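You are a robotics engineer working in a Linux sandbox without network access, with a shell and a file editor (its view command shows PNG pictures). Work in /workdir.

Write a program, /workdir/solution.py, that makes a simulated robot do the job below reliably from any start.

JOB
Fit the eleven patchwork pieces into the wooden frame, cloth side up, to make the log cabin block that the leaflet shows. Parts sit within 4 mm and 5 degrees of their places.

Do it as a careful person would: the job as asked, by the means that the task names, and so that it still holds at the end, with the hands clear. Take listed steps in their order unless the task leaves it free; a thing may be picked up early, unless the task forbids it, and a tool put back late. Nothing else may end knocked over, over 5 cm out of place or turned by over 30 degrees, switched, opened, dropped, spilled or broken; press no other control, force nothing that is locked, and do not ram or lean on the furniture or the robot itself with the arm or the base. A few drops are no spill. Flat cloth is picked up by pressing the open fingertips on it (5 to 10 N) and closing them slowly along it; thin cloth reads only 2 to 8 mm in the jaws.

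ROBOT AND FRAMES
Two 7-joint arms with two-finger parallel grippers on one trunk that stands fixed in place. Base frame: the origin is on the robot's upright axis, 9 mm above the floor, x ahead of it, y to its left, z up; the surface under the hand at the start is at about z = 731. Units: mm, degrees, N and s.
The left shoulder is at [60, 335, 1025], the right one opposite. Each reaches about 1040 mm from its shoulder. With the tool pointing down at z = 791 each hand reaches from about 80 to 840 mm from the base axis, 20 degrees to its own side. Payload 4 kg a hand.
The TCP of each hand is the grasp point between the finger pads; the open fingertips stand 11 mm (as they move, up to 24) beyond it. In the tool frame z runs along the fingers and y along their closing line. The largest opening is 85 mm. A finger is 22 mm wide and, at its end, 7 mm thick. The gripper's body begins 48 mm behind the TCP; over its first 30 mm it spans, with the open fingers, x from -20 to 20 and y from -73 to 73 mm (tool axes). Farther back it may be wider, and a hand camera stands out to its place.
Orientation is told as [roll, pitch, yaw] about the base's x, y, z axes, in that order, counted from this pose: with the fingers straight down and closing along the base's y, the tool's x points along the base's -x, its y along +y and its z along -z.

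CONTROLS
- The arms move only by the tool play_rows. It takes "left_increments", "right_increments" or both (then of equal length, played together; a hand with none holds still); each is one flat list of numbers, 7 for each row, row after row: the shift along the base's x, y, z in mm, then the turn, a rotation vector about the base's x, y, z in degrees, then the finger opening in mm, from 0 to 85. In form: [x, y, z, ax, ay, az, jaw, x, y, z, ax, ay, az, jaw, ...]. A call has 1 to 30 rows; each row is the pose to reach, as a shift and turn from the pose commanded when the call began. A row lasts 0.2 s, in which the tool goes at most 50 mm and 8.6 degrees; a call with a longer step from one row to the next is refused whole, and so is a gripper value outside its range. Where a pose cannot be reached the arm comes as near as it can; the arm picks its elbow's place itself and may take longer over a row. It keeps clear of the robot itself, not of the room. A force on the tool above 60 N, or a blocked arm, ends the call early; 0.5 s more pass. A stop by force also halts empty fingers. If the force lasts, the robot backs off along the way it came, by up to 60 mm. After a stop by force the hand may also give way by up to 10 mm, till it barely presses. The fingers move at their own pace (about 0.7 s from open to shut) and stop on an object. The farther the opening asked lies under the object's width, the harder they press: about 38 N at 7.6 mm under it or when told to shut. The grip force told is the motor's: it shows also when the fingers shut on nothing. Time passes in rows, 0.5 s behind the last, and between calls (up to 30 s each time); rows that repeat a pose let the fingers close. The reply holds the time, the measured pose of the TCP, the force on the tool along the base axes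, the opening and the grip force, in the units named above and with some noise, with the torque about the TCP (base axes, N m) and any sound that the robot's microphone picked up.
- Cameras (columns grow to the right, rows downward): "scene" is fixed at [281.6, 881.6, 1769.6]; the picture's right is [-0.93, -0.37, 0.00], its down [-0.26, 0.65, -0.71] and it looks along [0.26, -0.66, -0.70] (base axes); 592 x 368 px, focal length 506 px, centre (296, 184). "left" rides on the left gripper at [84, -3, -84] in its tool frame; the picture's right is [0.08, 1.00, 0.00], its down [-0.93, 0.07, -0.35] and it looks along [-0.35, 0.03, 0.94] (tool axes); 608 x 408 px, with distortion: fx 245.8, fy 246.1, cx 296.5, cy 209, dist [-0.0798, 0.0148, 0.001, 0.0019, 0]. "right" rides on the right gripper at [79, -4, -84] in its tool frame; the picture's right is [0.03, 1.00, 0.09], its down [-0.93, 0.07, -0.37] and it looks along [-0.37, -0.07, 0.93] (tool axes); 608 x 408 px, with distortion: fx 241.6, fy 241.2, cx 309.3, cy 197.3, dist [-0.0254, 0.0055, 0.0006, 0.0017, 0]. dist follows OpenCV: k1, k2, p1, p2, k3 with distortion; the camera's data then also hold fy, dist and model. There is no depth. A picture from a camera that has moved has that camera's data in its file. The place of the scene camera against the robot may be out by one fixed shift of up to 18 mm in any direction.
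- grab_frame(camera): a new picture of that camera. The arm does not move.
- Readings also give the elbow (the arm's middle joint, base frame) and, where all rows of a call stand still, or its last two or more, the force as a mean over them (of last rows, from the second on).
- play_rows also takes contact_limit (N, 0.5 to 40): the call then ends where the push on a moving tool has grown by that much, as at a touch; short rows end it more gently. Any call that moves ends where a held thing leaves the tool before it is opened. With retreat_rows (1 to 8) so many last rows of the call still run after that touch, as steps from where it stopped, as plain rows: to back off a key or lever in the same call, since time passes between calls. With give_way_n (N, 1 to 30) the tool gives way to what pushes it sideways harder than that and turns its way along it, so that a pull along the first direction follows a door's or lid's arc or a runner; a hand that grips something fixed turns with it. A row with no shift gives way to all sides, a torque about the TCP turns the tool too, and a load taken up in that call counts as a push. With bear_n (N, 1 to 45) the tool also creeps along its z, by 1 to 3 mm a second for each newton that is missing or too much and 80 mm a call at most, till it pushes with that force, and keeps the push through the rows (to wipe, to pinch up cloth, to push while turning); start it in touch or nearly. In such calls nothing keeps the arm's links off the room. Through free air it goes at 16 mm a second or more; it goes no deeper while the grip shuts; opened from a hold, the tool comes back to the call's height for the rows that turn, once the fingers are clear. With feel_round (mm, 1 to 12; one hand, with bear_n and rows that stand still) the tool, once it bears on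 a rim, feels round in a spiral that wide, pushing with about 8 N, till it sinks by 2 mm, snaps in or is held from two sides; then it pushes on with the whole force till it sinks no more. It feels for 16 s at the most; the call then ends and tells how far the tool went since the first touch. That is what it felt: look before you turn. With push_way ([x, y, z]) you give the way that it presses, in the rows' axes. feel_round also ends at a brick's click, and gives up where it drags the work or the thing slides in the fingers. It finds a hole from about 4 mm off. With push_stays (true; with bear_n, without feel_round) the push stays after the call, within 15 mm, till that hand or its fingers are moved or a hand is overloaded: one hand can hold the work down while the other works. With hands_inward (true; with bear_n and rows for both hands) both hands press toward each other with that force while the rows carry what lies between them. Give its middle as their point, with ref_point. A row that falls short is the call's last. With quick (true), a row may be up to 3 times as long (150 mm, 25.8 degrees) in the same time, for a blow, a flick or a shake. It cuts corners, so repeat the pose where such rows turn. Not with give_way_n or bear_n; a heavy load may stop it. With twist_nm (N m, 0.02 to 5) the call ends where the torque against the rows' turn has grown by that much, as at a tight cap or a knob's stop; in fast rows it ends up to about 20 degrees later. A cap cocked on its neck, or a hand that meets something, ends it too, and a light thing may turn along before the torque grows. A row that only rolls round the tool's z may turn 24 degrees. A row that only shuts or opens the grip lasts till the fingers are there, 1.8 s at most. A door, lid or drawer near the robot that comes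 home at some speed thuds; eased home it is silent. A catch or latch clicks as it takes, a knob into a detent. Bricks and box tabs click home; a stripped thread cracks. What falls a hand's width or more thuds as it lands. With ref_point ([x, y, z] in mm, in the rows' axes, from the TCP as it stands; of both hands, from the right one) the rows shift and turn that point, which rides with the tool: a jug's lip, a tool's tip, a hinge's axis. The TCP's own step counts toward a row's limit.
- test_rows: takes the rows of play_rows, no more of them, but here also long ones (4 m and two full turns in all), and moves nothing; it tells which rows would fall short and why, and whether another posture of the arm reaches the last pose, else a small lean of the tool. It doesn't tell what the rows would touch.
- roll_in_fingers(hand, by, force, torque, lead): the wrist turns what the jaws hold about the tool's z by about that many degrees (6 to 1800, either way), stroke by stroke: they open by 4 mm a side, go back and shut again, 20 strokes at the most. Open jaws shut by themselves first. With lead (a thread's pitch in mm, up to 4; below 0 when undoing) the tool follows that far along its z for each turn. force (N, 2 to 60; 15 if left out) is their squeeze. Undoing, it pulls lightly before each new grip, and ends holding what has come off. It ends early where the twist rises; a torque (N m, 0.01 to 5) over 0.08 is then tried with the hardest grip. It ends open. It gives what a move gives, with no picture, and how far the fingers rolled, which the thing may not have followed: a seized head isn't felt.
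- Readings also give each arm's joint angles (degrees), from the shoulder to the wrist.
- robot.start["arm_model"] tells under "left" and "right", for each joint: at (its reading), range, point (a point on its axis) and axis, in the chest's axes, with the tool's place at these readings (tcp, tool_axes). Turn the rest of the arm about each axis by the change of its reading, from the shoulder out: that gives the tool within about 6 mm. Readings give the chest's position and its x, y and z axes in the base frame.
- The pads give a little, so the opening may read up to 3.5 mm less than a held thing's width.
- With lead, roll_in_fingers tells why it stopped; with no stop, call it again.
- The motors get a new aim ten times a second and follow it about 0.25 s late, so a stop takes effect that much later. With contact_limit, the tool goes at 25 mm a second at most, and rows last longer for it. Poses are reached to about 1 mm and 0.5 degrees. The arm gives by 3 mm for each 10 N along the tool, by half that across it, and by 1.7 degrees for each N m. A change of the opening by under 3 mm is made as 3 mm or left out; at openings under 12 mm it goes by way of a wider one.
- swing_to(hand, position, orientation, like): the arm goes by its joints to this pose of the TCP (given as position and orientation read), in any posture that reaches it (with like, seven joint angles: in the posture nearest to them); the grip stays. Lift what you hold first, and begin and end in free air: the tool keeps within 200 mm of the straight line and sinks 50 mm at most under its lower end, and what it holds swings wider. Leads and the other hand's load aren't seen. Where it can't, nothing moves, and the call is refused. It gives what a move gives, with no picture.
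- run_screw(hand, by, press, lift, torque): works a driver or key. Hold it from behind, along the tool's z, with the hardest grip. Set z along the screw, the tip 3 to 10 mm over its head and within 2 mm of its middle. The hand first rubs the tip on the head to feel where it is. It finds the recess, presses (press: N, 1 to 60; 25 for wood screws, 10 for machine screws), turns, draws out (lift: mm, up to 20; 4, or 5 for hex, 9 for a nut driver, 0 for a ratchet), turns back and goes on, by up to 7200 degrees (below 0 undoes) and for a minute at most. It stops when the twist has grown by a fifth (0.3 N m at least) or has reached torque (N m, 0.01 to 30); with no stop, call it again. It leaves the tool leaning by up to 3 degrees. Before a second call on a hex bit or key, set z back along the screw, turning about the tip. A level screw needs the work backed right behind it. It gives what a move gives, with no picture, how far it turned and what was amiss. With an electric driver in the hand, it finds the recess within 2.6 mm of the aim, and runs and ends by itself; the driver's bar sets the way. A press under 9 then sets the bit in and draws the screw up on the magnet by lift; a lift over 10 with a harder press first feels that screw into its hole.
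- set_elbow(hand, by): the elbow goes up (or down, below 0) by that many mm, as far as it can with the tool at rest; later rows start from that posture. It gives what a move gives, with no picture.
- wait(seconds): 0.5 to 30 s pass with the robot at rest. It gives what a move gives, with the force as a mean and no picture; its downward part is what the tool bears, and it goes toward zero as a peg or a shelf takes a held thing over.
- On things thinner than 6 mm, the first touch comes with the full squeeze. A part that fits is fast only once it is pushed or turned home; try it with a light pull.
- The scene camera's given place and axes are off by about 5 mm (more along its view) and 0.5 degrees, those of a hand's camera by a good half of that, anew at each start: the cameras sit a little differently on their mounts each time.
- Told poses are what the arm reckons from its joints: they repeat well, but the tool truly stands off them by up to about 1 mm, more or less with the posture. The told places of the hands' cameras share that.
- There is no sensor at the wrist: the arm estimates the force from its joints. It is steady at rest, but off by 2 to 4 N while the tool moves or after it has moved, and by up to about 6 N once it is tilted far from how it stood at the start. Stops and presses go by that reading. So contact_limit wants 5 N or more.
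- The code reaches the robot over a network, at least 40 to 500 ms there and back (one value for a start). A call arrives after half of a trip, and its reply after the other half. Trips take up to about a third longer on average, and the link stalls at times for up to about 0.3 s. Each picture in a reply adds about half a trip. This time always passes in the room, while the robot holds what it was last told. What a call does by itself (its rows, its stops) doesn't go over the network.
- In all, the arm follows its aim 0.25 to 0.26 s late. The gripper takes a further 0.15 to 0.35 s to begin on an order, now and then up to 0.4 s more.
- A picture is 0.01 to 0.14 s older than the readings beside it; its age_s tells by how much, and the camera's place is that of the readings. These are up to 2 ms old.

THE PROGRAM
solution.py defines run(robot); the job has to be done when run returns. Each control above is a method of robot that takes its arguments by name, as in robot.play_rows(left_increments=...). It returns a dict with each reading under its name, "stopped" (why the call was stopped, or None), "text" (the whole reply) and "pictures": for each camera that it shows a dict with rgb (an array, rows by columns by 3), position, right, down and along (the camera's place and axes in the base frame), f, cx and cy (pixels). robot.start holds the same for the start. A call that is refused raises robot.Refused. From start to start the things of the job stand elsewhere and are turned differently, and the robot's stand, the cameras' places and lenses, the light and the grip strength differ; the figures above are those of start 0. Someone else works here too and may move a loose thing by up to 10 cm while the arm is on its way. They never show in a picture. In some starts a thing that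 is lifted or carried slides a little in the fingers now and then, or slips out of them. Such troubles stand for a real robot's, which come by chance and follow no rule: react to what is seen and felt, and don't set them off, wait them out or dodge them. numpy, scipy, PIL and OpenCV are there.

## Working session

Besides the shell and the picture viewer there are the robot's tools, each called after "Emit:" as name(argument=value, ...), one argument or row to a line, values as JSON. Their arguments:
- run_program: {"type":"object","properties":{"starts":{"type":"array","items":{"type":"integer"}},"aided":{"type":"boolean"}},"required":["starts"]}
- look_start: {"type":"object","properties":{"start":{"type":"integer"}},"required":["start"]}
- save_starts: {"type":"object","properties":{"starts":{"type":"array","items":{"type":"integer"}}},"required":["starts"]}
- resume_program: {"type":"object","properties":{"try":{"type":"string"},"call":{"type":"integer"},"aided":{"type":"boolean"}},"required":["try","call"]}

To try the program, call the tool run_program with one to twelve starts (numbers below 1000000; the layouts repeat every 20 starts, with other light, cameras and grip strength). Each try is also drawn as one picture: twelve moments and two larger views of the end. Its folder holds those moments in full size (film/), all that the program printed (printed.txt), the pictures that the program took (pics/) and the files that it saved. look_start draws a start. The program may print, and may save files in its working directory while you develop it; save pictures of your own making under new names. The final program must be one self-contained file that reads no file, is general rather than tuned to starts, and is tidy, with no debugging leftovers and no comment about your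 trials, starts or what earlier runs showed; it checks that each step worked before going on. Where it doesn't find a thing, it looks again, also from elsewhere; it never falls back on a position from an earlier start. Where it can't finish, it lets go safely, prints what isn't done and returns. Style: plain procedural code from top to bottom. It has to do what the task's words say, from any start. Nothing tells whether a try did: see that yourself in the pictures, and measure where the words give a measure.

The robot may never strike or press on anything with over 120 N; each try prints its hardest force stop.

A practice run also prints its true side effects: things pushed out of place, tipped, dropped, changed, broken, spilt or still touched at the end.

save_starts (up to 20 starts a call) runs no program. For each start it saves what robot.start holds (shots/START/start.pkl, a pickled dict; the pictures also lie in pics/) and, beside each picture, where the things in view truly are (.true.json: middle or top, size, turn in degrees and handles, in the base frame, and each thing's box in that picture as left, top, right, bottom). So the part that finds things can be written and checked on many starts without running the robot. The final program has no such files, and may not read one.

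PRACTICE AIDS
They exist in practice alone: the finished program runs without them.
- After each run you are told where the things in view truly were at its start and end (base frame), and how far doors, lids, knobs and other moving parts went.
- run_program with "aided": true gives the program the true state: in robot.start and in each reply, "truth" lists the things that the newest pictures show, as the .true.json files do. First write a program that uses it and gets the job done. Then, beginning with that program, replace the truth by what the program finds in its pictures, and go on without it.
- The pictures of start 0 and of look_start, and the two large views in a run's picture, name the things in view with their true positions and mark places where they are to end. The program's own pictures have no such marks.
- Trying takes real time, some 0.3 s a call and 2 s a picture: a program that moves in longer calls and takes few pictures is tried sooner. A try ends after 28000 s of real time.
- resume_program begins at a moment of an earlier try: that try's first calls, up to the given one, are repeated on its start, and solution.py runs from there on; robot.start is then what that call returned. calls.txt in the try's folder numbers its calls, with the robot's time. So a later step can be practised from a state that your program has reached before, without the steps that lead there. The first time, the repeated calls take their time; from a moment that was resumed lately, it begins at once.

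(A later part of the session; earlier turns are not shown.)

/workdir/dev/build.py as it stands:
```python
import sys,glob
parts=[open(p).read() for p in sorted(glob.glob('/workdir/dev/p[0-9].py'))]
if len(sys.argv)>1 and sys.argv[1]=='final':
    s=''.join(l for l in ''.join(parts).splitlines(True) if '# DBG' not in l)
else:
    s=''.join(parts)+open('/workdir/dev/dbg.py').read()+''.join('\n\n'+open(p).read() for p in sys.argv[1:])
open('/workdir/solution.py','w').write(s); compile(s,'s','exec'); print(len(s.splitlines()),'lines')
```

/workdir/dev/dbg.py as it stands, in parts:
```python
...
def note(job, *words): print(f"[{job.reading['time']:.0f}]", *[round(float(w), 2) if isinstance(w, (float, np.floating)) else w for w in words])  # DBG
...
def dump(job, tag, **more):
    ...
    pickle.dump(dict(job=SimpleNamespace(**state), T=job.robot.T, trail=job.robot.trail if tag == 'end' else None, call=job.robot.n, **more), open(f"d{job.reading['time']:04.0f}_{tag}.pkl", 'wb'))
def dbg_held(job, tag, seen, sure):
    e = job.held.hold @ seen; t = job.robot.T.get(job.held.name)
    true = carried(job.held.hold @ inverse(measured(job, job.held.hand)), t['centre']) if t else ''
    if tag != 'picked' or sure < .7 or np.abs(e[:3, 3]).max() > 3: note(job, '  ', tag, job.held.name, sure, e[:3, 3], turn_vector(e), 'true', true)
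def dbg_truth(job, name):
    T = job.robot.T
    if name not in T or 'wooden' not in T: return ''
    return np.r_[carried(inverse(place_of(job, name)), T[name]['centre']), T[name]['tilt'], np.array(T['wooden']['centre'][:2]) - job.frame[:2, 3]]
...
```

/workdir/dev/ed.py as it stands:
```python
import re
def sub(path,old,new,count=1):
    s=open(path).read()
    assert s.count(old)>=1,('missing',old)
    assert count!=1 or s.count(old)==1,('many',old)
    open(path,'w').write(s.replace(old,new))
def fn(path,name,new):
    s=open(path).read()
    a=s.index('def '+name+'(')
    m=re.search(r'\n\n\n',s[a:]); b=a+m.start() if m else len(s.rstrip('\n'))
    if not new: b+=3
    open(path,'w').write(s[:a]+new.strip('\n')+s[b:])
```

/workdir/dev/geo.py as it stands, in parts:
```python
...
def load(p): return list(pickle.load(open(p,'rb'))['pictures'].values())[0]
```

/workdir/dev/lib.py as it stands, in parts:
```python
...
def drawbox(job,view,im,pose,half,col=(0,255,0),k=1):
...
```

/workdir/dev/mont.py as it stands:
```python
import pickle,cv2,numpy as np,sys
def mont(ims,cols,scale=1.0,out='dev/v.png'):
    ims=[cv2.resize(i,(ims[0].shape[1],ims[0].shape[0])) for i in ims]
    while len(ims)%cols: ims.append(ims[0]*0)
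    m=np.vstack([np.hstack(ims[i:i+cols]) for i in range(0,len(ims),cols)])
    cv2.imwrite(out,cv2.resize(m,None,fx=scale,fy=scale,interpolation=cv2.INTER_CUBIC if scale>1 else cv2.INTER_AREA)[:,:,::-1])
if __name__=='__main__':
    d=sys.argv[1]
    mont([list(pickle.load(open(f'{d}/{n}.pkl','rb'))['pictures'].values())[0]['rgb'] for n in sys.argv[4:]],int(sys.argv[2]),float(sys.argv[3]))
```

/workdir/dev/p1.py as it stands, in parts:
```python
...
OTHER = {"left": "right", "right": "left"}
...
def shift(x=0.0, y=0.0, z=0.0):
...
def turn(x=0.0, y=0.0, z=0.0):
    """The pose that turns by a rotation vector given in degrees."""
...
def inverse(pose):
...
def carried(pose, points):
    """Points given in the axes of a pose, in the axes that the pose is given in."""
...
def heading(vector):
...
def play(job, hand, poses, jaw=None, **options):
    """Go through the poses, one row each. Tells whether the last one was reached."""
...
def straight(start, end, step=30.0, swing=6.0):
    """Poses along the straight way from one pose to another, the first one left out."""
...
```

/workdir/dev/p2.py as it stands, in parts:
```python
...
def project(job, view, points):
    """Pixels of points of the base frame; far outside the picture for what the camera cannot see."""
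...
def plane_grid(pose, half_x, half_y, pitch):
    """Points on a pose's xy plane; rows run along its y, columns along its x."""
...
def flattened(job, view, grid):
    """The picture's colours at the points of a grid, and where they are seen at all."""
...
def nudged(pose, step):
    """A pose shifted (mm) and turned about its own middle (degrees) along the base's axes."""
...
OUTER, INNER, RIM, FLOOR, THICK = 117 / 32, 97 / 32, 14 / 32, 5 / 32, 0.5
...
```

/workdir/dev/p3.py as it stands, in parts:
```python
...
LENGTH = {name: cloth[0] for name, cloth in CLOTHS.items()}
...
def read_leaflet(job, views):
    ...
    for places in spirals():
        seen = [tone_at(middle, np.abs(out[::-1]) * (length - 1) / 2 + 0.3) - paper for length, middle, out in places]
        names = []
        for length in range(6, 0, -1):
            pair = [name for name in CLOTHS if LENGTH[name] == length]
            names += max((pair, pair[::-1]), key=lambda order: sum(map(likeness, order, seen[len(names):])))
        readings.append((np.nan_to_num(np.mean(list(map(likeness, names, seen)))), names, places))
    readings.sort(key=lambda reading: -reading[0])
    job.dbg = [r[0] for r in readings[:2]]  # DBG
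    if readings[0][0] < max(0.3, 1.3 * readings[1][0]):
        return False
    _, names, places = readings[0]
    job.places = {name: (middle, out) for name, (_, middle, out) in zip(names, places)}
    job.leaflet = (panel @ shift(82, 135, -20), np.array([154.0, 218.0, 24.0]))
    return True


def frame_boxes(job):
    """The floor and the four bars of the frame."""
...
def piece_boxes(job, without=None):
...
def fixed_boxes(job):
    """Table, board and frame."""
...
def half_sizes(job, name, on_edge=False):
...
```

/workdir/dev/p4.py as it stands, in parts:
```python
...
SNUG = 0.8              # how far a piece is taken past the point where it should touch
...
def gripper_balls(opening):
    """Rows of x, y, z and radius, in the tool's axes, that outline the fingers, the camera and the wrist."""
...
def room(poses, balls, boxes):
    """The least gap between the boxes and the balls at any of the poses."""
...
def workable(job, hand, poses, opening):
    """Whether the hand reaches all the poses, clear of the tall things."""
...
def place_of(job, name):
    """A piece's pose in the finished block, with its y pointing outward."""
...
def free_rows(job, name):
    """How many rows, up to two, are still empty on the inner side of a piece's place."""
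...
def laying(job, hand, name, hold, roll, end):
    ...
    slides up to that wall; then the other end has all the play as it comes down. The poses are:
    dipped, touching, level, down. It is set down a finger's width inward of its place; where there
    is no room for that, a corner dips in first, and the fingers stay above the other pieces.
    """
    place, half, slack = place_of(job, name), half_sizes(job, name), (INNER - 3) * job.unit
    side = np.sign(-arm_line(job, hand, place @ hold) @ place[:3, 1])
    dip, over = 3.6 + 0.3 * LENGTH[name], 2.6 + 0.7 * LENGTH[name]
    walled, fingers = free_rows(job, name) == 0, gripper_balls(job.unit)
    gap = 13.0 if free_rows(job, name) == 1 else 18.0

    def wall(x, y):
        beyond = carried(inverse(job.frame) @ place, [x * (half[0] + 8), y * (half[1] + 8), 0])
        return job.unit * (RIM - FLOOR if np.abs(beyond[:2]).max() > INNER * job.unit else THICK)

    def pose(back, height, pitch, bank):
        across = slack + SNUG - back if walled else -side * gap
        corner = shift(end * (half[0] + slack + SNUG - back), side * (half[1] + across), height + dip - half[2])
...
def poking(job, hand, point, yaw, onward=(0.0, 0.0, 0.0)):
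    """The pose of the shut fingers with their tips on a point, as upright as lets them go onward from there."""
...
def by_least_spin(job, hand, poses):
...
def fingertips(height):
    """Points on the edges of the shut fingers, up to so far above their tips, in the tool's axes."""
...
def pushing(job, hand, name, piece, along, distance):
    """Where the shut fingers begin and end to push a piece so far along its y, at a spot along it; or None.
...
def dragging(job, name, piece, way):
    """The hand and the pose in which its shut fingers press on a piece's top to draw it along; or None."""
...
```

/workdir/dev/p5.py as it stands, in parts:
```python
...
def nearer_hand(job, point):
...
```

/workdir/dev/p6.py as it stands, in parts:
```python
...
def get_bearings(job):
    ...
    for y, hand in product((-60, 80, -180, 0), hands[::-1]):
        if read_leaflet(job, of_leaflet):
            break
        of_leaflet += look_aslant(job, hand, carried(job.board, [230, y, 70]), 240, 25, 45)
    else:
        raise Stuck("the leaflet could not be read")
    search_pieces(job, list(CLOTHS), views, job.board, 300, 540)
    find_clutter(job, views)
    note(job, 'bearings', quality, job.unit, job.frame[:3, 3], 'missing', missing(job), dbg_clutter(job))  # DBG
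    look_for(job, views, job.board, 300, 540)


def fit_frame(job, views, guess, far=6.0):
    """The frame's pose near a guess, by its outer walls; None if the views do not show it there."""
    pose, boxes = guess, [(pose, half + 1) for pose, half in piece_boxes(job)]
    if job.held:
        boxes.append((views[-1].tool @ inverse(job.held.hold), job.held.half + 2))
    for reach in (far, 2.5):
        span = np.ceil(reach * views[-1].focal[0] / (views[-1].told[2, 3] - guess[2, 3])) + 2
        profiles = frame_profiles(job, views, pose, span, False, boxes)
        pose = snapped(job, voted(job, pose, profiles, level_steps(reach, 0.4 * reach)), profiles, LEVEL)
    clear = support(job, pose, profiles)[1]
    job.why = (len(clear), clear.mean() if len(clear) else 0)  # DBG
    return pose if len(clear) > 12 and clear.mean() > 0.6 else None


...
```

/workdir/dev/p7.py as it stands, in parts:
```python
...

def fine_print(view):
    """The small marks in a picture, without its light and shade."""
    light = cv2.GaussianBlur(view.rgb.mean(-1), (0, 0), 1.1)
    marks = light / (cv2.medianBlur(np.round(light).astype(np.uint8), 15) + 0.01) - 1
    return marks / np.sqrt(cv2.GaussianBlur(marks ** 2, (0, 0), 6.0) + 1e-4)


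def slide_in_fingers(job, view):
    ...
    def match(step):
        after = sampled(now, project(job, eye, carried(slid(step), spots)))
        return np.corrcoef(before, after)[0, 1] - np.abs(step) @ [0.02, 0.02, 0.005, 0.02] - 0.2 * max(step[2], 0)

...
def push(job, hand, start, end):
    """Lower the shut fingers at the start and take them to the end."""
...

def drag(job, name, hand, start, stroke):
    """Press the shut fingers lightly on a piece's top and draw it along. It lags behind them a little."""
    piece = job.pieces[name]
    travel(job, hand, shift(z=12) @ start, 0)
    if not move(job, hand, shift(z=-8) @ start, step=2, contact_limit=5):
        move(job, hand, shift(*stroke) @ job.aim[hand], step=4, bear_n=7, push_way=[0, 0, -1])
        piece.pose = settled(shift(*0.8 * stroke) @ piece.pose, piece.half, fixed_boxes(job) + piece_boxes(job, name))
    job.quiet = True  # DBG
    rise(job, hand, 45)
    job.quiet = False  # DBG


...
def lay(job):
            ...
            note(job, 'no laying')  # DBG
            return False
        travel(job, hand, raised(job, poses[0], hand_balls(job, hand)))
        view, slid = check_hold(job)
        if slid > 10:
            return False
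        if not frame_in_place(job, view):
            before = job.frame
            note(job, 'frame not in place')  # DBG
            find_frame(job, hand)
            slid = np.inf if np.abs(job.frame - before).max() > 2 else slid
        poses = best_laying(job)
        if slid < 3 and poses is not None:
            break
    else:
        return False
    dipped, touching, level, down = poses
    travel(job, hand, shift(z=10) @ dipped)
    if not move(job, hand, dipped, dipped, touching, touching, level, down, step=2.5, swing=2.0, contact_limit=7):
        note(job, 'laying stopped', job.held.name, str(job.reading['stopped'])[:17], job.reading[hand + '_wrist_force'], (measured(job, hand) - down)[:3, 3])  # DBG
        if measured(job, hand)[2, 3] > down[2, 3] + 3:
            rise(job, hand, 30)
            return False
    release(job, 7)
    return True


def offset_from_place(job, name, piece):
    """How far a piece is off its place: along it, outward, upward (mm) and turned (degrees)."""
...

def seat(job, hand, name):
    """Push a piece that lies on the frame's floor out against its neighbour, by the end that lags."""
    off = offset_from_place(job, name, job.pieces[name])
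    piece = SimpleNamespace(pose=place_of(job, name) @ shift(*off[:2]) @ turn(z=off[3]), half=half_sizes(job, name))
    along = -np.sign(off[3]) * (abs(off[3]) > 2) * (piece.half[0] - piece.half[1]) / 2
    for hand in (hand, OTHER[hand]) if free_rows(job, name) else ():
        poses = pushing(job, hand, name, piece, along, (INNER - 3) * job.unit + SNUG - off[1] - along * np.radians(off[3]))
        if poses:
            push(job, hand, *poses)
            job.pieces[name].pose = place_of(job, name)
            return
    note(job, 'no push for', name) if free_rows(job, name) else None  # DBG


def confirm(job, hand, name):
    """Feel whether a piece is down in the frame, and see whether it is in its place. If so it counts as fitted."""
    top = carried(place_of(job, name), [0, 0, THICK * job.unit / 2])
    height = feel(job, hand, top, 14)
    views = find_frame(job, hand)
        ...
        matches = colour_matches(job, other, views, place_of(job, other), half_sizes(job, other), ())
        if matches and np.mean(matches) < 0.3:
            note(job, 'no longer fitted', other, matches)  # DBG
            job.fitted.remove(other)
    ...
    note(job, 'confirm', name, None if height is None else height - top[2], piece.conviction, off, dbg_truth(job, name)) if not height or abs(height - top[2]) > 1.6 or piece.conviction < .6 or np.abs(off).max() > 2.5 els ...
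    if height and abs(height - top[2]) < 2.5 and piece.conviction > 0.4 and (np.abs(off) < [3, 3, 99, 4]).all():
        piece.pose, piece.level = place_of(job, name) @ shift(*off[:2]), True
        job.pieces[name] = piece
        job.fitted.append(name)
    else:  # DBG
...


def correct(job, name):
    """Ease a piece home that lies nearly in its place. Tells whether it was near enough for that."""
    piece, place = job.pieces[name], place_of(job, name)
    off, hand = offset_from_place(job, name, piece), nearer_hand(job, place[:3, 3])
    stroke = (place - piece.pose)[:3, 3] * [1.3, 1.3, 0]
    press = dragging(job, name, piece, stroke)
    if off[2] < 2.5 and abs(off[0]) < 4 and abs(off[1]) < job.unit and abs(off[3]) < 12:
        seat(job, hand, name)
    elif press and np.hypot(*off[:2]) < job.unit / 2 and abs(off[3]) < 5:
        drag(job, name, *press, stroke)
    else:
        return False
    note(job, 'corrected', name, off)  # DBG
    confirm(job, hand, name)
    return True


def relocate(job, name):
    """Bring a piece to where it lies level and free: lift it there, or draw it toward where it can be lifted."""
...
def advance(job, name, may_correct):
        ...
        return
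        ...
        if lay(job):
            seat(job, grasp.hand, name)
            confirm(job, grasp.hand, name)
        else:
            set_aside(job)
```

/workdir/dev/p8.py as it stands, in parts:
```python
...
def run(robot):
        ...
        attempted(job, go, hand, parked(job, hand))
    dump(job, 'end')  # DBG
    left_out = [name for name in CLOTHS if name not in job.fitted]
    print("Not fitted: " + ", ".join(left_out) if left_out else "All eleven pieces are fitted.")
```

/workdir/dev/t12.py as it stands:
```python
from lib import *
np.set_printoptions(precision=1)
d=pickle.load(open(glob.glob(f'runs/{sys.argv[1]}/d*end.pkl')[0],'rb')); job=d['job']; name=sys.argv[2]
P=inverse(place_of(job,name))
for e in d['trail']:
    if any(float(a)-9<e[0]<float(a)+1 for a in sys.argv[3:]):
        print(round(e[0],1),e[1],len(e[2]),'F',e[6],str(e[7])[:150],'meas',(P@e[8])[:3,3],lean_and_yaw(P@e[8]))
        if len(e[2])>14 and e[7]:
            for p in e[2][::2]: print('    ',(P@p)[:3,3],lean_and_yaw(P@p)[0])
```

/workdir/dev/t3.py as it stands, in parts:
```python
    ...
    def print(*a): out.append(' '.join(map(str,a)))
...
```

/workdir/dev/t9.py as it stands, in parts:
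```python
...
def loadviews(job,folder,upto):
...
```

```bash
cd /workdir && grep -n "rest=" dev/p*.py; cat > dev/e.py <<'E'
from ed import *
fn('dev/p1.py','move','''
def move(job, hand, *stations, step=30.0, swing=6.0, tries=1, **options):
    """Go straight from station to station. A further try goes on from where the one before was stopped."""
    poses = [job.aim[hand]]
    for station in stations:
        poses += straight(poses[-1], station, step, swing)
    for _ in range(tries):
        if play(job, hand, poses[1:] or poses, **options):
            return True
        poses = poses[np.argmin([np.linalg.norm((pose - job.aim[hand]) * [30, 30, 30, 1]) for pose in poses]):]
    return False
''')
sub('dev/p7.py','step=2.5, swing=2.0, contact_limit=7)','step=2.5, swing=2.0, tries=2, contact_limit=7)')
sub('dev/p4.py','gap = 13.0 if','gap = 0.4 * job.unit if')
fn('dev/p7.py','seat','''
def seat(job, hand, name):
    """Push a piece that lies on the frame's floor out against its neighbour. Tells whether the fingers had room."""
    if not free_rows(job, name):
        return True
    off = offset_from_place(job, name, job.pieces[name])
    piece = SimpleNamespace(pose=place_of(job, name) @ shift(*off[:2]) @ turn(z=off[3]), half=half_sizes(job, name))
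    along = -np.sign(off[3]) * (abs(off[3]) > 2) * (piece.half[0] - piece.half[1]) / 2
    for hand in (hand, OTHER[hand]):
        poses = pushing(job, hand, name, piece, along, (INNER - 3) * job.unit + SNUG - off[1] - along * np.radians(off[3]))
        if poses:
            push(job, hand, *poses)
            job.pieces[name].pose = place_of(job, name)
            return True
    note(job, 'no push for', name)  # DBG
    return False
''')
sub('dev/p7.py','''    if off[2] < 2.5 and abs(off[0]) < 4 and abs(off[1]) < job.unit and abs(off[3]) < 12:
        seat(job, hand, name)
    elif press and np.hypot(*off[:2]) < job.unit / 2 and abs(off[3]) < 5:
        drag(job, name, *press, stroke)
    else:
        return False
''','''    if not ((np.abs(off) < [4, job.unit, 2.5, 12]).all() and seat(job, hand, name)):
        if not press or np.hypot(*off[:2]) > 0.6 * job.unit or abs(off[3]) > 5:
            return False
        drag(job, name, *press, stroke)
''')
E
PYTHONPATH=dev python3 dev/e.py; python3 dev/build.py
```

```text
dev/p1.py:178:def move(job, hand, *stations, step=30.0, swing=6.0, rest=0, **options):
1926 lines
```

Emit:
run_program(
  starts=[73,74,75,76,77,79],
  aided=true,
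)

```text
start 73: the program ran to its end; ended at 638 s after 344 calls; force stops 0; side effects: none; picture: runs/018_start73/film.png
truly, at the start (base frame, mm): red patchwork square middle [552.0, 252.0, 753.0], turned -23.0 degrees; cream patchwork square middle [511.0, -57.0, 753.0], turned -178.0 degrees; yellow patchwork strip middle [825.0, 31.0, 753.0], turned -63.0 degrees; green patchwork strip middle [747.0, 304.0, 753.0], turned 6.0 degrees; teal patchwork strip middle [782.0, 189.0, 753.0], turned 82.0 degrees; pink patchwork strip middle [747.0, -231.0, 753.0], turned -148.0 degrees; white patchwork strip middle [678.0, 221.0, 753.0], turned 2.0 degrees; blue patchwork strip middle [509.0, -260.0, 753.0], turned 34.0 degrees; purple patchwork strip middle [689.0, 343.0, 753.0], turned -173.0 degrees; orange patchwork strip middle [689.0, -307.0, 753.0], turned 137.0 degrees; beige patchwork strip middle [650.0, -381.0, 753.0], turned 128.0 degrees; wooden block frame middle [664.0, -12.0, 752.0], turned -88.0 degrees; red-edged project board middle [664.0, -12.0, 740.0], turned -88.0 degrees
truly, at the end (base frame, mm): red patchwork square middle [675.0, 4.0, 758.0], turned -87.0 degrees; cream patchwork square middle [677.0, -28.0, 758.0], turned -178.0 degrees; yellow patchwork strip middle [644.0, -13.0, 758.0], turned -88.0 degrees; green patchwork strip middle [661.0, 37.0, 758.0], turned 2.0 degrees; teal patchwork strip middle [710.0, 7.0, 758.0], turned 92.0 degrees; pink patchwork strip middle [679.0, -60.0, 758.0], turned 2.0 degrees; white patchwork strip middle [612.0, -14.0, 758.0], turned -88.0 degrees; blue patchwork strip middle [658.0, 70.0, 758.0], turned -178.0 degrees; purple patchwork strip middle [742.0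, 8.0, 758.0], turned -88.0 degrees; orange patchwork strip middle [681.0, -92.0, 758.0], turned -178.0 degrees; beige patchwork strip middle [580.0, -14.0, 758.0], turned 92.0 degrees; pattern binder middle [909.0, -539.0, 903.0], turned -90.0 degrees
[88] bearings 0.79 32.28 [664.8 -10.9 744.7] missing [] ('binder out by', 2)
[153] not there any more orange 0.0 [0. 0. 0. 0. 0.] ('true', [622.0, -326.0, 753.0], 137.0, 0)
[159] sight orange right 0.0 [ -2.9 -12.1   0. ] True ('true', [622.0, -326.0, 753.0], 137.0, 0)
[177] frame not in place
[226] frame not in place
[280] frame not in place
[331] frame not in place
[384] frame not in place
[416] direct teal right 16.53 [54.   0.  25.6] 52.28
All eleven pieces are fitted.

start 74: the program ran to its end; ended at 696 s after 334 calls; force stops 0; side effects: none; picture: runs/018_start74/film.png
truly, at the start (base frame, mm): red patchwork square middle [540.0, -85.0, 763.0], turned -142.0 degrees; cream patchwork square middle [529.0, -360.0, 763.0], turned 7.0 degrees; yellow patchwork strip middle [871.0, 123.0, 762.0], turned 1.0 degrees; green patchwork strip middle [686.0, -272.0, 763.0], turned -166.0 degrees; teal patchwork strip middle [721.0, 52.0, 763.0], turned 17.0 degrees; pink patchwork strip middle [762.0, -336.0, 763.0], turned 150.0 degrees; white patchwork strip middle [772.0, 219.0, 763.0], turned -177.0 degrees; blue patchwork strip middle [603.0, -329.0, 763.0], turned 163.0 degrees; purple patchwork strip middle [672.0, 146.0, 763.0], turned 156.0 degrees; orange patchwork strip middle [722.0, -417.0, 763.0], turned -3.0 degrees; beige patchwork strip middle [712.0, -494.0, 763.0], turned -163.0 degrees; wooden block frame middle [695.0, -119.0, 762.0], turned -92.0 degrees; red-edged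 project board middle [695.0, -119.0, 750.0], turned -92.0 degrees
truly, at the end (base frame, mm): red patchwork square middle [710.0, -103.0, 768.0], turned 179.0 degrees; cream patchwork square middle [710.0, -136.0, 768.0], turned 88.0 degrees; yellow patchwork strip middle [678.0, -118.0, 768.0], turned -92.0 degrees; green patchwork strip middle [695.0, -71.0, 768.0], turned 178.0 degrees; teal patchwork strip middle [744.0, -105.0, 768.0], turned 88.0 degrees; pink patchwork strip middle [709.0, -168.0, 768.0], turned 178.0 degrees; white patchwork strip middle [647.0, -118.0, 768.0], turned 88.0 degrees; blue patchwork strip middle [697.0, -40.0, 768.0], turned 178.0 degrees; purple patchwork strip middle [775.0, -106.0, 768.0], turned 88.0 degrees; orange patchwork strip middle [709.0, -199.0, 768.0], turned -2.0 degrees; beige patchwork strip middle [616.0, -117.0, 768.0], turned -92.0 degrees; case middle [715.0, 631.0, 773.0], turned -92.0 degrees; pattern binder middle [907.0, -644.0, 915.0], turned -105.0 degrees
[98] bearings 0.84 31.22 [ 695.  -118.5  754.1] missing [] ('binder out by', 8)
[517] indirect yellow grasp ('left', 0, 7) slide None
[534] set aside yellow [-109.4  175.    28.8]
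All eleven pieces are fitted.

start 75: the program ran to its end; ended at 644 s after 333 calls; force stops 0; side effects: none; picture: runs/018_start75/film.png
truly, at the start (base frame, mm): red patchwork square middle [482.0, 230.0, 765.0], turned 137.0 degrees; cream patchwork square middle [477.0, -86.0, 756.0], turned -83.0 degrees; yellow patchwork strip middle [643.0, 170.0, 765.0], turned 171.0 degrees; green patchwork strip middle [557.0, 360.0, 765.0], turned -170.0 degrees; teal patchwork strip middle [756.0, -180.0, 765.0], turned -165.0 degrees; pink patchwork strip middle [799.0, 133.0, 765.0], turned -96.0 degrees; white patchwork strip middle [728.0, 376.0, 765.0], turned -149.0 degrees; blue patchwork strip middle [605.0, -188.0, 765.0], turned 153.0 degrees; purple patchwork strip middle [696.0, 271.0, 765.0], turned 138.0 degrees; orange patchwork strip middle [673.0, -277.0, 765.0], turned 14.0 degrees; beige patchwork strip middle [716.0, -355.0, 765.0], turned 169.0 degrees; wooden block frame middle [651.0, 13.0, 764.0], turned -86.0 degrees; red-edged project board middle [651.0, 13.0, 753.0], turned -86.0 degrees
truly, at the end (base frame, mm): red patchwork square middle [663.0, 28.0, 770.0], turned 94.0 degrees; cream patchwork square middle [666.0, -3.0, 770.0], turned -86.0 degrees; yellow patchwork strip middle [634.0, 10.0, 770.0], turned 94.0 degrees; green patchwork strip middle [648.0, 60.0, 770.0], turned -176.0 degrees; teal patchwork strip middle [697.0, 31.0, 770.0], turned -86.0 degrees; pink patchwork strip middle [670.0, -33.0, 770.0], turned -176.0 degrees; white patchwork strip middle [603.0, 9.0, 770.0], turned -86.0 degrees; blue patchwork strip middle [645.0, 91.0, 770.0], turned -176.0 degrees; purple patchwork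 strip middle [727.0, 34.0, 770.0], turned 94.0 degrees; orange patchwork strip middle [671.0, -64.0, 770.0], turned 4.0 degrees; beige patchwork strip middle [572.0, 7.0, 770.0], turned -86.0 degrees; pattern binder middle [933.0, -509.0, 920.0], turned -86.0 degrees
[92] bearings 0.8 30.92 [651.5  13.2 756.8] missing [] ('binder out by', -5)
[336] indirect pink grasp ('left', -10, 7) slide None
[347] set aside pink [ -62.  -170.9   29.8]
All eleven pieces are fitted.

start 76: the program ran to its end; ended at 723 s after 342 calls; force stops 0; side effects: none; picture: runs/018_start76/film.png
truly, at the start (base frame, mm): red patchwork square middle [572.0, -49.0, 765.0], turned 150.0 degrees; cream patchwork square middle [559.0, 17.0, 765.0], turned 145.0 degrees; yellow patchwork strip middle [773.0, 394.0, 765.0], turned -85.0 degrees; green patchwork strip middle [816.0, -36.0, 765.0], turned -7.0 degrees; teal patchwork strip middle [781.0, 309.0, 765.0], turned -166.0 degrees; pink patchwork strip middle [826.0, -98.0, 765.0], turned 6.0 degrees; white patchwork strip middle [643.0, 362.0, 765.0], turned 177.0 degrees; blue patchwork strip middle [582.0, -158.0, 765.0], turned 112.0 degrees; purple patchwork strip middle [592.0, 445.0, 765.0], turned 37.0 degrees; orange patchwork strip middle [763.0, -178.0, 765.0], turned 176.0 degrees; beige patchwork strip middle [785.0, -246.0, 765.0], turned -157.0 degrees; wooden block frame middle [690.0, 117.0, 764.0], turned -80.0 degrees; red-edged project board middle [690.0, 117.0, 752.0], turned -80.0 degrees
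truly, at the end (base frame, mm): red patchwork square middle [699.0, 136.0, 770.0], turned 100.0 degrees; cream patchwork square middle [706.0, 103.0, 770.0], turned 105.0 degrees; yellow patchwork strip middle [670.0, 113.0, 770.0], turned -79.0 degrees; green patchwork strip middle [679.0, 166.0, 770.0], turned 11.0 degrees; teal patchwork strip middle [734.0, 141.0, 770.0], turned -79.0 degrees; pink patchwork strip middle [714.0, 70.0, 770.0], turned 11.0 degrees; white patchwork strip middle [638.0, 107.0, 770.0], turned 101.0 degrees; blue patchwork strip middle [672.0, 197.0, 770.0], turned -169.0 degrees; purple patchwork strip middle [765.0, 148.0, 770.0], turned 101.0 degrees; orange patchwork strip middle [718.0, 38.0, 770.0], turned -169.0 degrees; beige patchwork strip middle [606.0, 100.0, 770.0], turned -79.0 degrees; case middle [549.0, 854.0, 775.0], turned -80.0 degrees
[96] bearings 0.84 32.57 [690.4 117.2 756. ] missing [] ('binder out by', -18)
[168] sight orange right 0.01 [19.5 -9.8  0. ] True ('true', [784.0, -156.0, 765.0], 176.0, 0)
[603] slid cream [-0.  -0.  -0.1] -7.93 0.26
[630] confirm cream -0.02 0.97 [-0.2  0.  -0.   5. ] [ 0.2  0.2  0.8  0.  -0.1 -0.2]
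[651] corrected cream [-0.3 -0.2 -0.   4.1]
[660] confirm cream 0.12 0.96 [ 0.2 -0.  -0.   3.5] [ 0.6  0.5  0.8  0.  -0.4 -0.5]
All eleven pieces are fitted.

start 77: the program ran to its end; ended at 651 s after 335 calls; force stops 0; side effects: none; picture: runs/018_start77/film.png
truly, at the start (base frame, mm): red patchwork square middle [571.0, 116.0, 751.0], turned -48.0 degrees; cream patchwork square middle [532.0, 10.0, 751.0], turned 27.0 degrees; yellow patchwork strip middle [708.0, 311.0, 751.0], turned 6.0 degrees; green patchwork strip middle [665.0, -280.0, 751.0], turned -91.0 degrees; teal patchwork strip middle [836.0, -38.0, 751.0], turned -100.0 degrees; pink patchwork strip middle [777.0, -295.0, 751.0], turned -178.0 degrees; white patchwork strip middle [669.0, 158.0, 751.0], turned 178.0 degrees; blue patchwork strip middle [496.0, -265.0, 749.0], turned 91.0 degrees; purple patchwork strip middle [673.0, -355.0, 751.0], turned 166.0 degrees; orange patchwork strip middle [752.0, 245.0, 751.0], turned -170.0 degrees; beige patchwork strip middle [642.0, -434.0, 751.0], turned -174.0 degrees; wooden block frame middle [681.0, -64.0, 750.0], turned -94.0 degrees; red-edged project board middle [681.0, -64.0, 738.0], turned -94.0 degrees
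truly, at the end (base frame, mm): red patchwork square middle [696.0, -50.0, 757.0], turned -95.0 degrees; cream patchwork square middle [694.0, -84.0, 757.0], turned -5.0 degrees; yellow patchwork strip middle [661.0, -63.0, 757.0], turned 85.0 degrees; green patchwork strip middle [682.0, -13.0, 757.0], turned -5.0 degrees; teal patchwork strip middle [732.0, -51.0, 757.0], turned -95.0 degrees; pink patchwork strip middle [693.0, -117.0, 757.0], turned 175.0 degrees; white patchwork strip middle [628.0, -60.0, 757.0], turned 85.0 degrees; blue patchwork strip middle [686.0, 20.0, 757.0], turned 175.0 degrees; purple patchwork strip middle [765.0, -55.0, 757.0], turned 85.0 degrees; orange patchwork strip middle [689.0, -150.0, 757.0], turned 175.0 degrees; beige patchwork strip middle [595.0, -57.0, 757.0], turned -95.0 degrees; pattern binder middle [890.0, -563.0, 895.0], turned -93.0 degrees; case middle [725.0, 691.0, 758.0], turned -94.0 degrees
[92] bearings 0.84 33.32 [680.9 -64.3 742.1] missing [] ('binder out by', -2)
[254] indirect blue grasp ('right', 5, 2) slide None
[259] not there any more blue 0.0 [0. 0. 0. 0.] ('true', [425.0, -198.0, 742.0], 89.0, 0)
[265] sight blue right 0.0 [-4.7 15.7  0.2] False ('true', [425.0, -198.0, 742.0], 89.0, 0)
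[407] indirect teal grasp ('right', 10, 18) slide ('right', 13, array([ 16.3, -23.7]))
[421] bad opening teal 22.1
[427] direct teal right 13.26 [27.   0.  23.7] 47.32
All eleven pieces are fitted.

start 79: the program ran to its end; ended at 726 s after 326 calls; force stops 0; side effects: none; picture: runs/018_start79/film.png
truly, at the start (base frame, mm): red patchwork square middle [584.0, 433.0, 765.0], turned 167.0 degrees; cream patchwork square middle [552.0, 95.0, 765.0], turned -27.0 degrees; yellow patchwork strip middle [676.0, 446.0, 765.0], turned -79.0 degrees; green patchwork strip middle [795.0, -62.0, 765.0], turned 7.0 degrees; teal patchwork strip middle [839.0, -145.0, 765.0], turned -23.0 degrees; pink patchwork strip middle [725.0, 246.0, 765.0], turned 7.0 degrees; white patchwork strip middle [684.0, 321.0, 765.0], turned 179.0 degrees; blue patchwork strip middle [638.0, -229.0, 765.0], turned 80.0 degrees; purple patchwork strip middle [720.0, -137.0, 765.0], turned 133.0 degrees; orange patchwork strip middle [624.0, 373.0, 765.0], turned 176.0 degrees; beige patchwork strip middle [771.0, -268.0, 765.0], turned -172.0 degrees; wooden block frame middle [712.0, 85.0, 764.0], turned -83.0 degrees; red-edged project board middle [712.0, 85.0, 752.0], turned -83.0 degrees
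truly, at the end (base frame, mm): red patchwork square middle [723.0, 101.0, 770.0], turned 97.0 degrees; cream patchwork square middle [727.0, 67.0, 770.0], turned 6.0 degrees; yellow patchwork strip middle [691.0, 83.0, 770.0], turned -84.0 degrees; green patchwork strip middle [703.0, 135.0, 770.0], turned 6.0 degrees; teal patchwork strip middle [758.0, 105.0, 770.0], turned 97.0 degrees; pink patchwork strip middle [731.0, 34.0, 770.0], turned 6.0 degrees; white patchwork strip middle [658.0, 77.0, 770.0], turned 96.0 degrees; blue patchwork strip middle [699.0, 169.0, 770.0], turned -174.0 degrees; purple patchwork strip middle [792.0, 110.0, 770.0], turned 96.0 degrees; orange patchwork strip middle [735.0, 0.0, 770.0], turned 6.0 degrees; beige patchwork strip middle [624.0, 75.0, 770.0], turned -84.0 degrees; orange thread reel middle [390.0, 736.0, 764.0], turned -90.0 degrees
[104] bearings 0.86 33.88 [711.1  84.2 756. ] missing [] ('binder out by', -2)
[395] not there any more pink 0.0 [0.2 1.  1. ] ('true', [780.0, 258.0, 765.0], 7.0, 0)
[402] sight pink left 0.11 [6.8 6.6 0. ] True ('true', [780.0, 258.0, 765.0], 7.0, 0)
All eleven pieces are fitted.
```

```bash
cd /workdir && export OMP_NUM_THREADS=1; python3 dev/t12.py 018_start76 cream 612 621 651 | cut -c1-170; cat > dev/t13.py <<'E'
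from lib import *
d=pickle.load(open(glob.glob(f'runs/018_start76/d*end.pkl')[0],'rb'))
for k,t in d['T'].items(): print(k,t['size'],t['yaw'])
ims=[]
for f in sorted(glob.glob('runs/018_start76/d*confirm.pkl')):
    d=pickle.load(open(f,'rb')); job=d['job']; v=d['views'][0]; print(d['T']['cream'])
    ims.append(flattened(job,v,plane_grid(place_of(job,'cream')@shift(z=8),50,50,.25))[0].astype(np.uint8))
for f in sorted(glob.glob(f'runs/018*/d*held.pkl')):
    d=pickle.load(open(f,'rb')); job=d['job']; h=job.held; v0,v1=h.view,d['views'][0]
    eye = SimpleNamespace(**{**vars(v1), "told": h.first_hold @ job.mount[h.hand]})
    c=project(job,eye,np.array([0,0,h.half[2]])).astype(int)
    for v in (v0,v1):
        im=v.rgb.astype(np.uint8).copy()
        ims.append(cv2.resize(im[c[1]-55:c[1]+55,c[0]-55:c[0]+55],None,fx=2,fy=2))
mont(ims,3)
E
python3 dev/t13.py; python3 dev/t8.py 018
```

```text
603.2 right 22 F [1.1, -2.3, -2.4] None meas [ 10.3 -12.9  59.3] (array([ 0.2, 28.8]), np.float64(179.87480438900025))
605.9 right 7 F [1.9, -1.1, -1.3] None meas [ 7.8 -7.8 55. ] (array([-10.2,  20.9]), np.float64(-179.72269416189513))
610.8 right 21 F [-0.8, -1.2, 3.7] None meas [ 3.3 -7.3 31.9] (array([-10.,   8.]), np.float64(179.4257588240673))
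612.3 right 2 F [0.7, 0.8, 1.8] None meas [ 3.7 -7.9 31.1] (array([-10. ,   8.1]), np.float64(179.43463719780272))
613.8 right 3 F [-0.3, 0.1, -0.9] None meas [ 4.1 -7.4 59.2] (array([-9.9,  8. ]), np.float64(179.41879837691718))
615.8 right 6 F [-0.1, -1.5, -1.6] None meas [  6.7 -36.4  45.6] (array([-6.3, 13.4]), np.float64(-179.8209735764639))
617.9 right 6 F [0.2, -0.8, -0.3] None meas [  6.6 -36.6  29.8] (array([-6.3, 13.4]), np.float64(-179.8209735764639))
619.6 right 5 F [-0.4, 0.7, -0.7] None meas [  6.6 -19.3  30.5] (array([-6.3, 13.4]), np.float64(-179.8209735764639))
621.0 right 3 F [-0.5, -1.6, -2.8] None meas [  7.2 -21.8  55. ] (array([-6.3, 13.4]), np.float64(-179.8209735764639))
642.5 left 17 F [0.6, -0.5, -0.4] None meas [ 14.  -23.6 112.5] (array([ 0. , -0.4]), np.float64(-70.17326704133856))
646.9 left 16 F [0.1, -1.9, -0.5] None meas [  2.  -26.5  42.6] (array([-0.,  0.]), np.float64(3.926381778241906))
648.9 left 6 F [1.4, -1.5, -2.2] None meas [  1.7 -26.6  26.7] (array([ 0. , -0.1]), np.float64(3.8263823715645517))
650.0 left 2 F [0.9, 0.0, -2.5] None meas [  1.4 -21.7  27.4] (array([-0.,  0.]), np.float64(3.926381778241906))
651.4 left 3 F [-0.3, -0.7, -1.2] None meas [  1.7 -23.6  51.2] (array([ 0. , -0.1]), np.float64(3.926382367464897))
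red [32.0, 32.0, 16.0] 100.0
cream [32.0, 32.0, 16.0] 105.0
yellow [65.0, 32.0, 16.0] -79.0
green [65.0, 32.0, 16.0] 11.0
teal [98.0, 32.0, 16.0] -79.0
pink [98.0, 32.0, 16.0] 11.0
white [130.0, 32.0, 16.0] 101.0
blue [130.0, 32.0, 16.0] -169.0
purple [163.0, 32.0, 16.0] 101.0
orange [163.0, 32.0, 16.0] -169.0
beige [196.0, 32.0, 16.0] -79.0
wooden [238.0, 238.0, 14.0] -79.0
red-edged [756.0, 326.0, 9.0] -80.0
case [213.0, 299.0, 55.0] -80.0
log [420.0, 193.0, 265.0] -80.0
pattern [77.0, 264.0, 303.0] -71.0
start76/d0603 cream d [-0.4 -0.2 -0.3] tilt 13 20.7 est [-0.  -0.  -0.1] -7.9 0.26 0.1s frame 19 0.99 1.0Traceback (most recent call last):
  File "/workdir/dev/t13.py", line 3, in <module>
    for k,t in d['T'].items(): print(k,t['size'],t['yaw'])
                                       ~^^^^^^^^
KeyError: 'size'
```

View /workdir/dev/v.png

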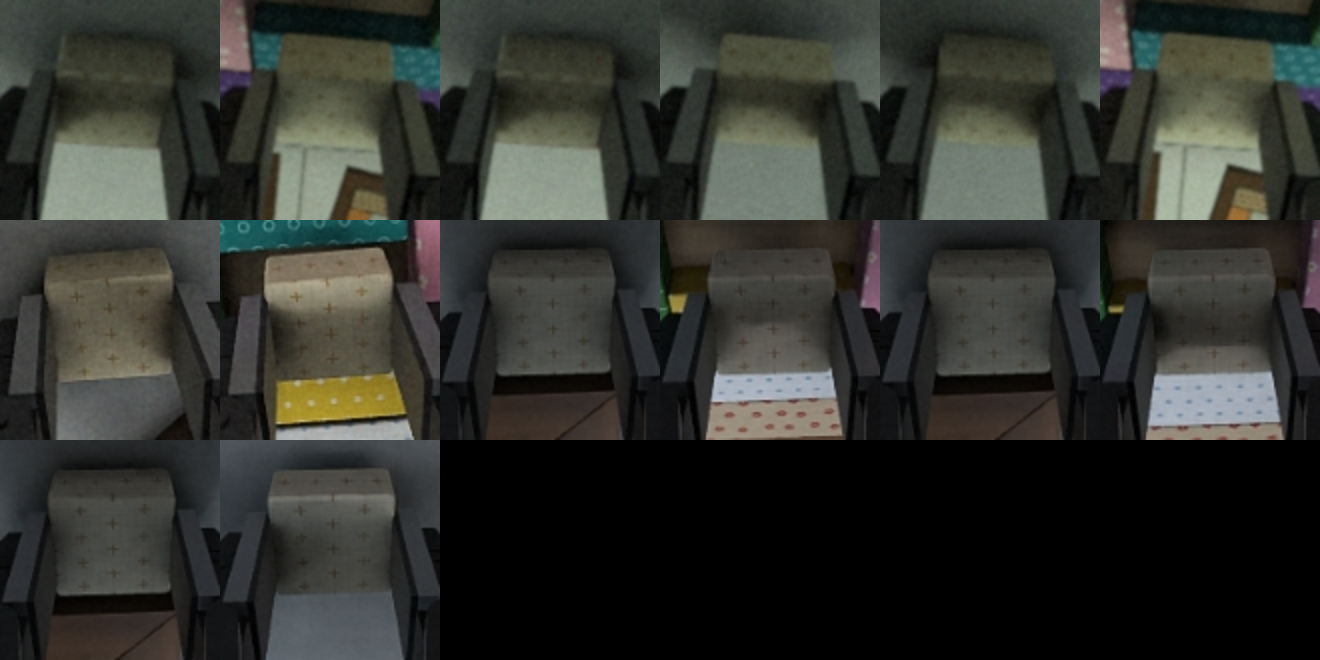

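```bash
cd /workdir && cat > dev/e.py <<'E'
from ed import *
fn('dev/p4.py','pushing','''
def pushing(job, hand, name, edge, way, distance):
    """Where the shut fingers begin and end to push a piece so far this way, at a spot of its top edge; or None.

    Only their last few mm are upright: higher up, their backs would press the piece down.
    """
    point, boxes = edge - 10 * way - [0, 0, 5.3], fixed_boxes(job) + piece_boxes(job, name)
    poses = [poking(job, hand, point, heading(way) + quarter, distance * way) for quarter in (90, -90)]
    for pose in by_least_spin(job, hand, poses):
        tips = carried(pose, fingertips(6)) - edge
        if tips[:, 2].min() < -4.8:
            tips = tips[tips[:, 2] < 0]
            touch = -(tips @ way).max()
            aside = -(tips[tips @ way > -touch - 0.3].mean(0) + touch * way) * [1, 1, 0]
            for part, spare in product((1, 0.6, 0.3, 0), (3.5, 2.7, 2.0, 1.4)):
                start, end = (shift(*part * aside + way * (touch + on)) @ pose for on in (-spare, distance))
                if (room([start, end], gripper_balls(0), boxes) > max(spare - 1, part)
                        and workable(job, hand, [shift(z=30) @ start, start, end], 0)):
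                    return start, end
    return None
''')
fn('dev/p7.py','seat','''
def seat(job, hand, name):
    """Push a piece that lies on the frame's floor out against its neighbour. Gives the hand that did it, or None.

    The fingers stand square to the place and push toward the end that lags. If they would lean
    sideways much, and so turn a short piece with one corner, the other hand does it.
    """
    off, place, half = offset_from_place(job, name, job.pieces[name]), place_of(job, name), half_sizes(job, name)
    along = -np.sign(off[3]) * (abs(off[3]) > 1.5) * (half[0] - half[1]) / 2
    lag = -off[1] + (abs(along) + 11) * abs(np.radians(off[3]))
    edge, options = carried(place, [along, -half[1] - lag, half[2]]), []
    for cost, which in ((0, hand), (7, OTHER[hand])) if free_rows(job, name) else ():
        poses = pushing(job, which, name, edge, place[:3, 1], lag + (INNER - 3) * job.unit + SNUG)
        if poses:
            options.append((cost + np.degrees(abs(poses[0][2, 0])) / LENGTH[name], which, poses))
    if not options:
        note(job, 'no push for', name) if free_rows(job, name) else None  # DBG
        return None
    _, hand, poses = min(options, key=lambda option: option[0])
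    push(job, hand, *poses)
    job.pieces[name].pose = place
    return hand
''')
sub('dev/p7.py','''def drag(job, name, hand, start, stroke):
    """Press the shut fingers lightly on a piece's top and draw it along. It lags behind them a little."""
    piece = job.pieces[name]
''','''def drag(job, name, hand, start, stroke, spin=0.0):
    """Press the shut fingers lightly on a piece's top and draw it along and round. It lags behind them a little."""
    piece = job.pieces[name]
    end = nudged(piece.pose, np.array([*stroke, 0, 0, spin])) @ inverse(piece.pose) @ start
''')
sub('dev/p7.py','move(job, hand, shift(*stroke) @ job.aim[hand], step=4, bear_n=7','move(job, hand, end @ inverse(start) @ job.aim[hand], step=4, swing=1.5, bear_n=7')
sub('dev/p7.py','''def confirm(job, hand, name):
    """Feel whether a piece is down in the frame, and see whether it is in its place. If so it counts as fitted."""''','''def confirm(job, hand, name, askew):
    """Count a piece as fitted if it is felt to be down, and seen in its place and at most so many degrees askew."""''')
sub('dev/p7.py','[3, 3, 99, 4]','[3, 3, np.inf, askew]')
fn('dev/p7.py','correct','''
def correct(job, name):
    """Ease a piece home that lies nearly in its place. Tells whether it was near enough for that."""
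    piece = job.pieces[name]
    off, hand = offset_from_place(job, name, piece), None
    if (np.abs(off) < [4, job.unit, 2.5, 12]).all():
        hand = seat(job, nearer_hand(job, piece.pose[:3, 3]), name)
    if not hand:
        stroke = (place_of(job, name) - piece.pose)[:3, 3] * [1.3, 1.3, 0]
        near = np.hypot(*off[:2]) < 0.6 * job.unit and abs(off[3]) < max(5, 25 / LENGTH[name] ** 2)
        hand, start = (dragging(job, name, piece, stroke) if near else None) or (None, None)
        if not hand:
            return False
        drag(job, name, hand, start, stroke, -1.3 * off[3])
    note(job, 'corrected', name, off)  # DBG
    confirm(job, hand, name, 4.0)
    return True
''')
sub('dev/p7.py','''            seat(job, grasp.hand, name)
            confirm(job, grasp.hand, name)
''','''            confirm(job, seat(job, grasp.hand, name) or grasp.hand, name, min(2.7, 7 / LENGTH[name]))
''')
sub('dev/p7.py','np.abs(step) @ [0.02, 0.02, 0.005, 0.02] - 0.2 * max(step[2], 0)','np.abs(step) @ doubt - 0.2 * max(step[2], 0)')
sub('dev/p7.py','''fine_print(view)

    def slid''','''fine_print(view)
    doubt = 0.005 + np.array([1, 1, 0, 1]) * 0.06 / LENGTH[held.name]

    def slid''')
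E
PYTHONPATH=dev python3 dev/e.py; export OMP_NUM_THREADS=1; python3 dev/t8.py 0 | sed 's/frame.*//' | grep -v '\[0. 0. 0.\] 0.0'; python3 dev/build.py; cat > dev/t13.py <<'E'
from t9 import *
d=pickle.load(open(glob.glob(f'runs/018_start73/d*end.pkl')[0],'rb')); job=d['job']
calls={int(l.split()[0]):float(l.split()[1]) for l in open('runs/018_start73/calls.txt') if l[0].isdigit()}
V=loadviews(job,'runs/018_start73',200); ims=[]
for t in (177,226,280,331):
    v=min(V,key=lambda v:abs(calls[int(v.tag[:3])]-t)); im=v.rgb.astype(np.uint8).copy()
    for b in frame_boxes(job)[1:]: drawbox(job,v,im,*b)
    ims.append(im)
mont(ims,2)
E
python3 dev/t13.py
```

```text
start7/d0280 orange d [ 0.2  0.1 -3.9] tilt 1 0.5 est [ 0.1 -0.  -4. ] 2.0 0.79 0.2s 
start7/d0283 orange d [-0.2  0.3 -3.8] tilt 2 1.6 est [ 0.  -0.  -3.9] 2.3 0.8 0.2s 
start8/d0109 beige d [0.5 0.8 0.1] tilt 4 4.2 est [-0.  0. -0.] -0.0 0.9 0.2s 
start8/d0304 white d [ 0.3 -0.4 -0.6] tilt 5 5.0 est [-0.  0. -0.] -0.0 0.84 0.2s 
start8/d0341 pink d [ 0.4  0.2 -4.1] tilt 6 5.7 est [ 0.  -0.  -4.1] 0.0 0.83 0.1s 
start8/d0343 pink d [ 1.   0.2 -3.7] tilt 7 6.4 est [ 0.  -0.  -4.1] 0.0 0.83 0.1s 
start8/d0469 yellow d [ 0.   0.6 -2.6] tilt 8 7.7 est [-0.  -0.  -2.9] 0.0 0.84 0.1s 
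start8/d0558 cream d [ 0.9 -0.  -1.8] tilt 13 13.6 est [ 0.   0.  -1.4] -0.0 0.69 0.1s 
start8/d0601 red d [0.2 0.  0.2] tilt 19 19.2 est [-0. -0. -0.] 0.0 0.86 0.1s 
start64/d0641 cream d [-0.1  0.1 -0.4] tilt 0 0.2 est [-0.  -0.4 -0.5] 0.0 0.52 0.1s 
start71/d0581 cream d [-1.7 -1.6 -0.8] tilt 6 5.9 est [-0.  0. -0.] -0.0 0.48 0.1s 
start71/d0593 cream d [-0.6 -1.8  0.1] tilt 7 6.8 est [-0.   0.1 -0. ] 0.0 0.56 0.1s 
1937 lines
```

View /workdir/dev/v.png

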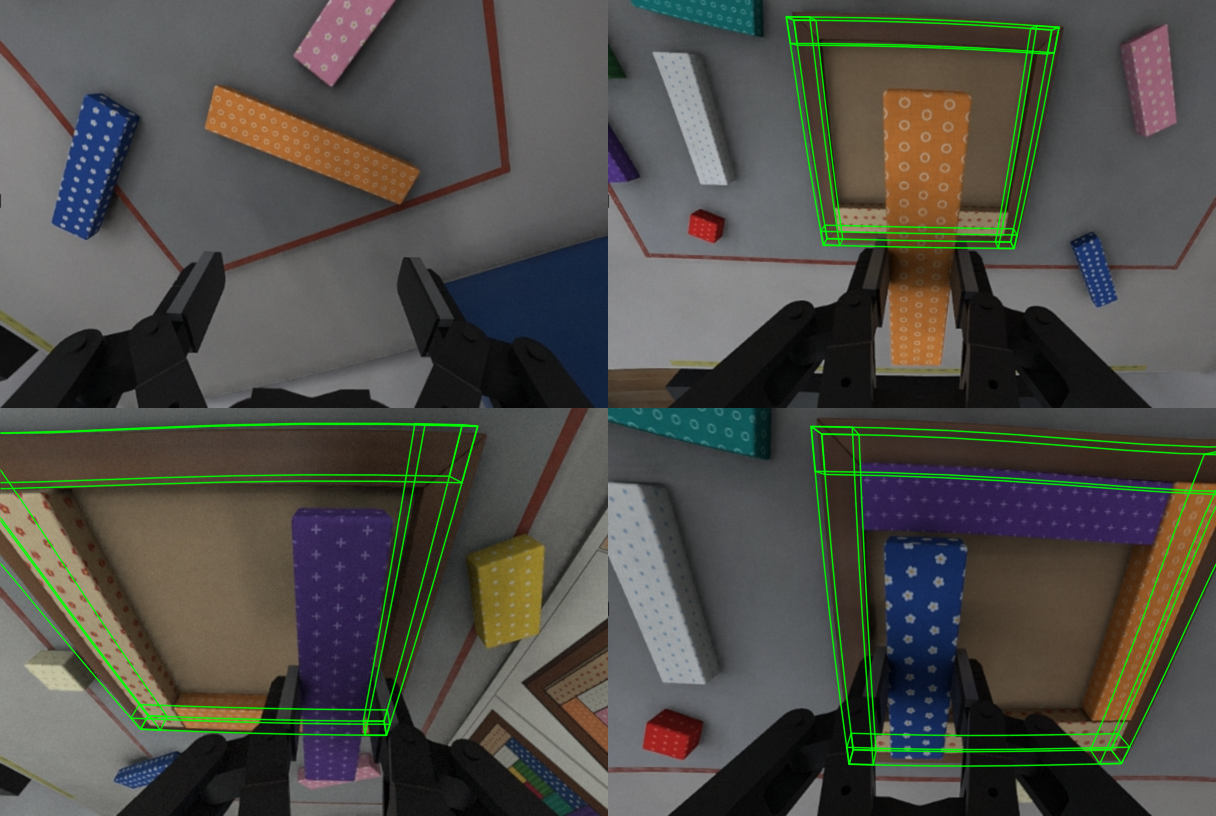

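```bash
cd /workdir && cat > dev/e.py <<'E'
from ed import *
sub('dev/p6.py','''    return pose if len(clear) > 12 and''','''    margin(job, 'frame', job.why[1])  # DBG
    return pose if len(clear) > 12 and''')
sub('dev/p6.py',"""'bearings', quality, job.unit, job.frame[:3, 3], 'missing'""","""'bearings', quality, job.unit, 'missing'""")
sub('dev/p3.py','''    job.dbg = [r[0] for r in readings[:2]]  # DBG
''','''    job.margins = dict(leaflet=round(float(readings[0][0]), 2), second=round(float(readings[1][0]), 2))  # DBG
''')
sub('dev/p7.py','''        piece.pose, piece.level = place_of(job, name) @ shift(*off[:2]), True
''','''        margin(job, 'confirm', piece.conviction)  # DBG
        piece.pose, piece.level = place_of(job, name) @ shift(*off[:2]), True
''')
sub('dev/p7.py','''        if matches and np.mean(matches) < 0.3:
''','''        margin(job, 'colour', np.mean(matches or [1]))  # DBG
        if matches and np.mean(matches) < 0.3:
''')
sub('dev/p7.py','''            note(job, 'frame not in place')  # DBG
''','')
sub('dev/p8.py',"""    dump(job, 'end')  # DBG
""","""    dump(job, 'end'); print(getattr(job, 'margins', ''))  # DBG
""")
s=open('dev/dbg.py').read()
a=s.index('def dbg_held'); b=s.index('def dbg_truth')
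s=s[:a]+'''def margin(job, key, value): job.margins[key] = min(job.margins.get(key, 9), round(float(value), 2))
'''+s[b:]
open('dev/dbg.py','w').write(s)
E
PYTHONPATH=dev python3 dev/e.py; python3 dev/build.py; echo "def margin(*a): pass
def note(job,*a): print(*a)" >> dev/lib.py
```

```text
1936 lines
```

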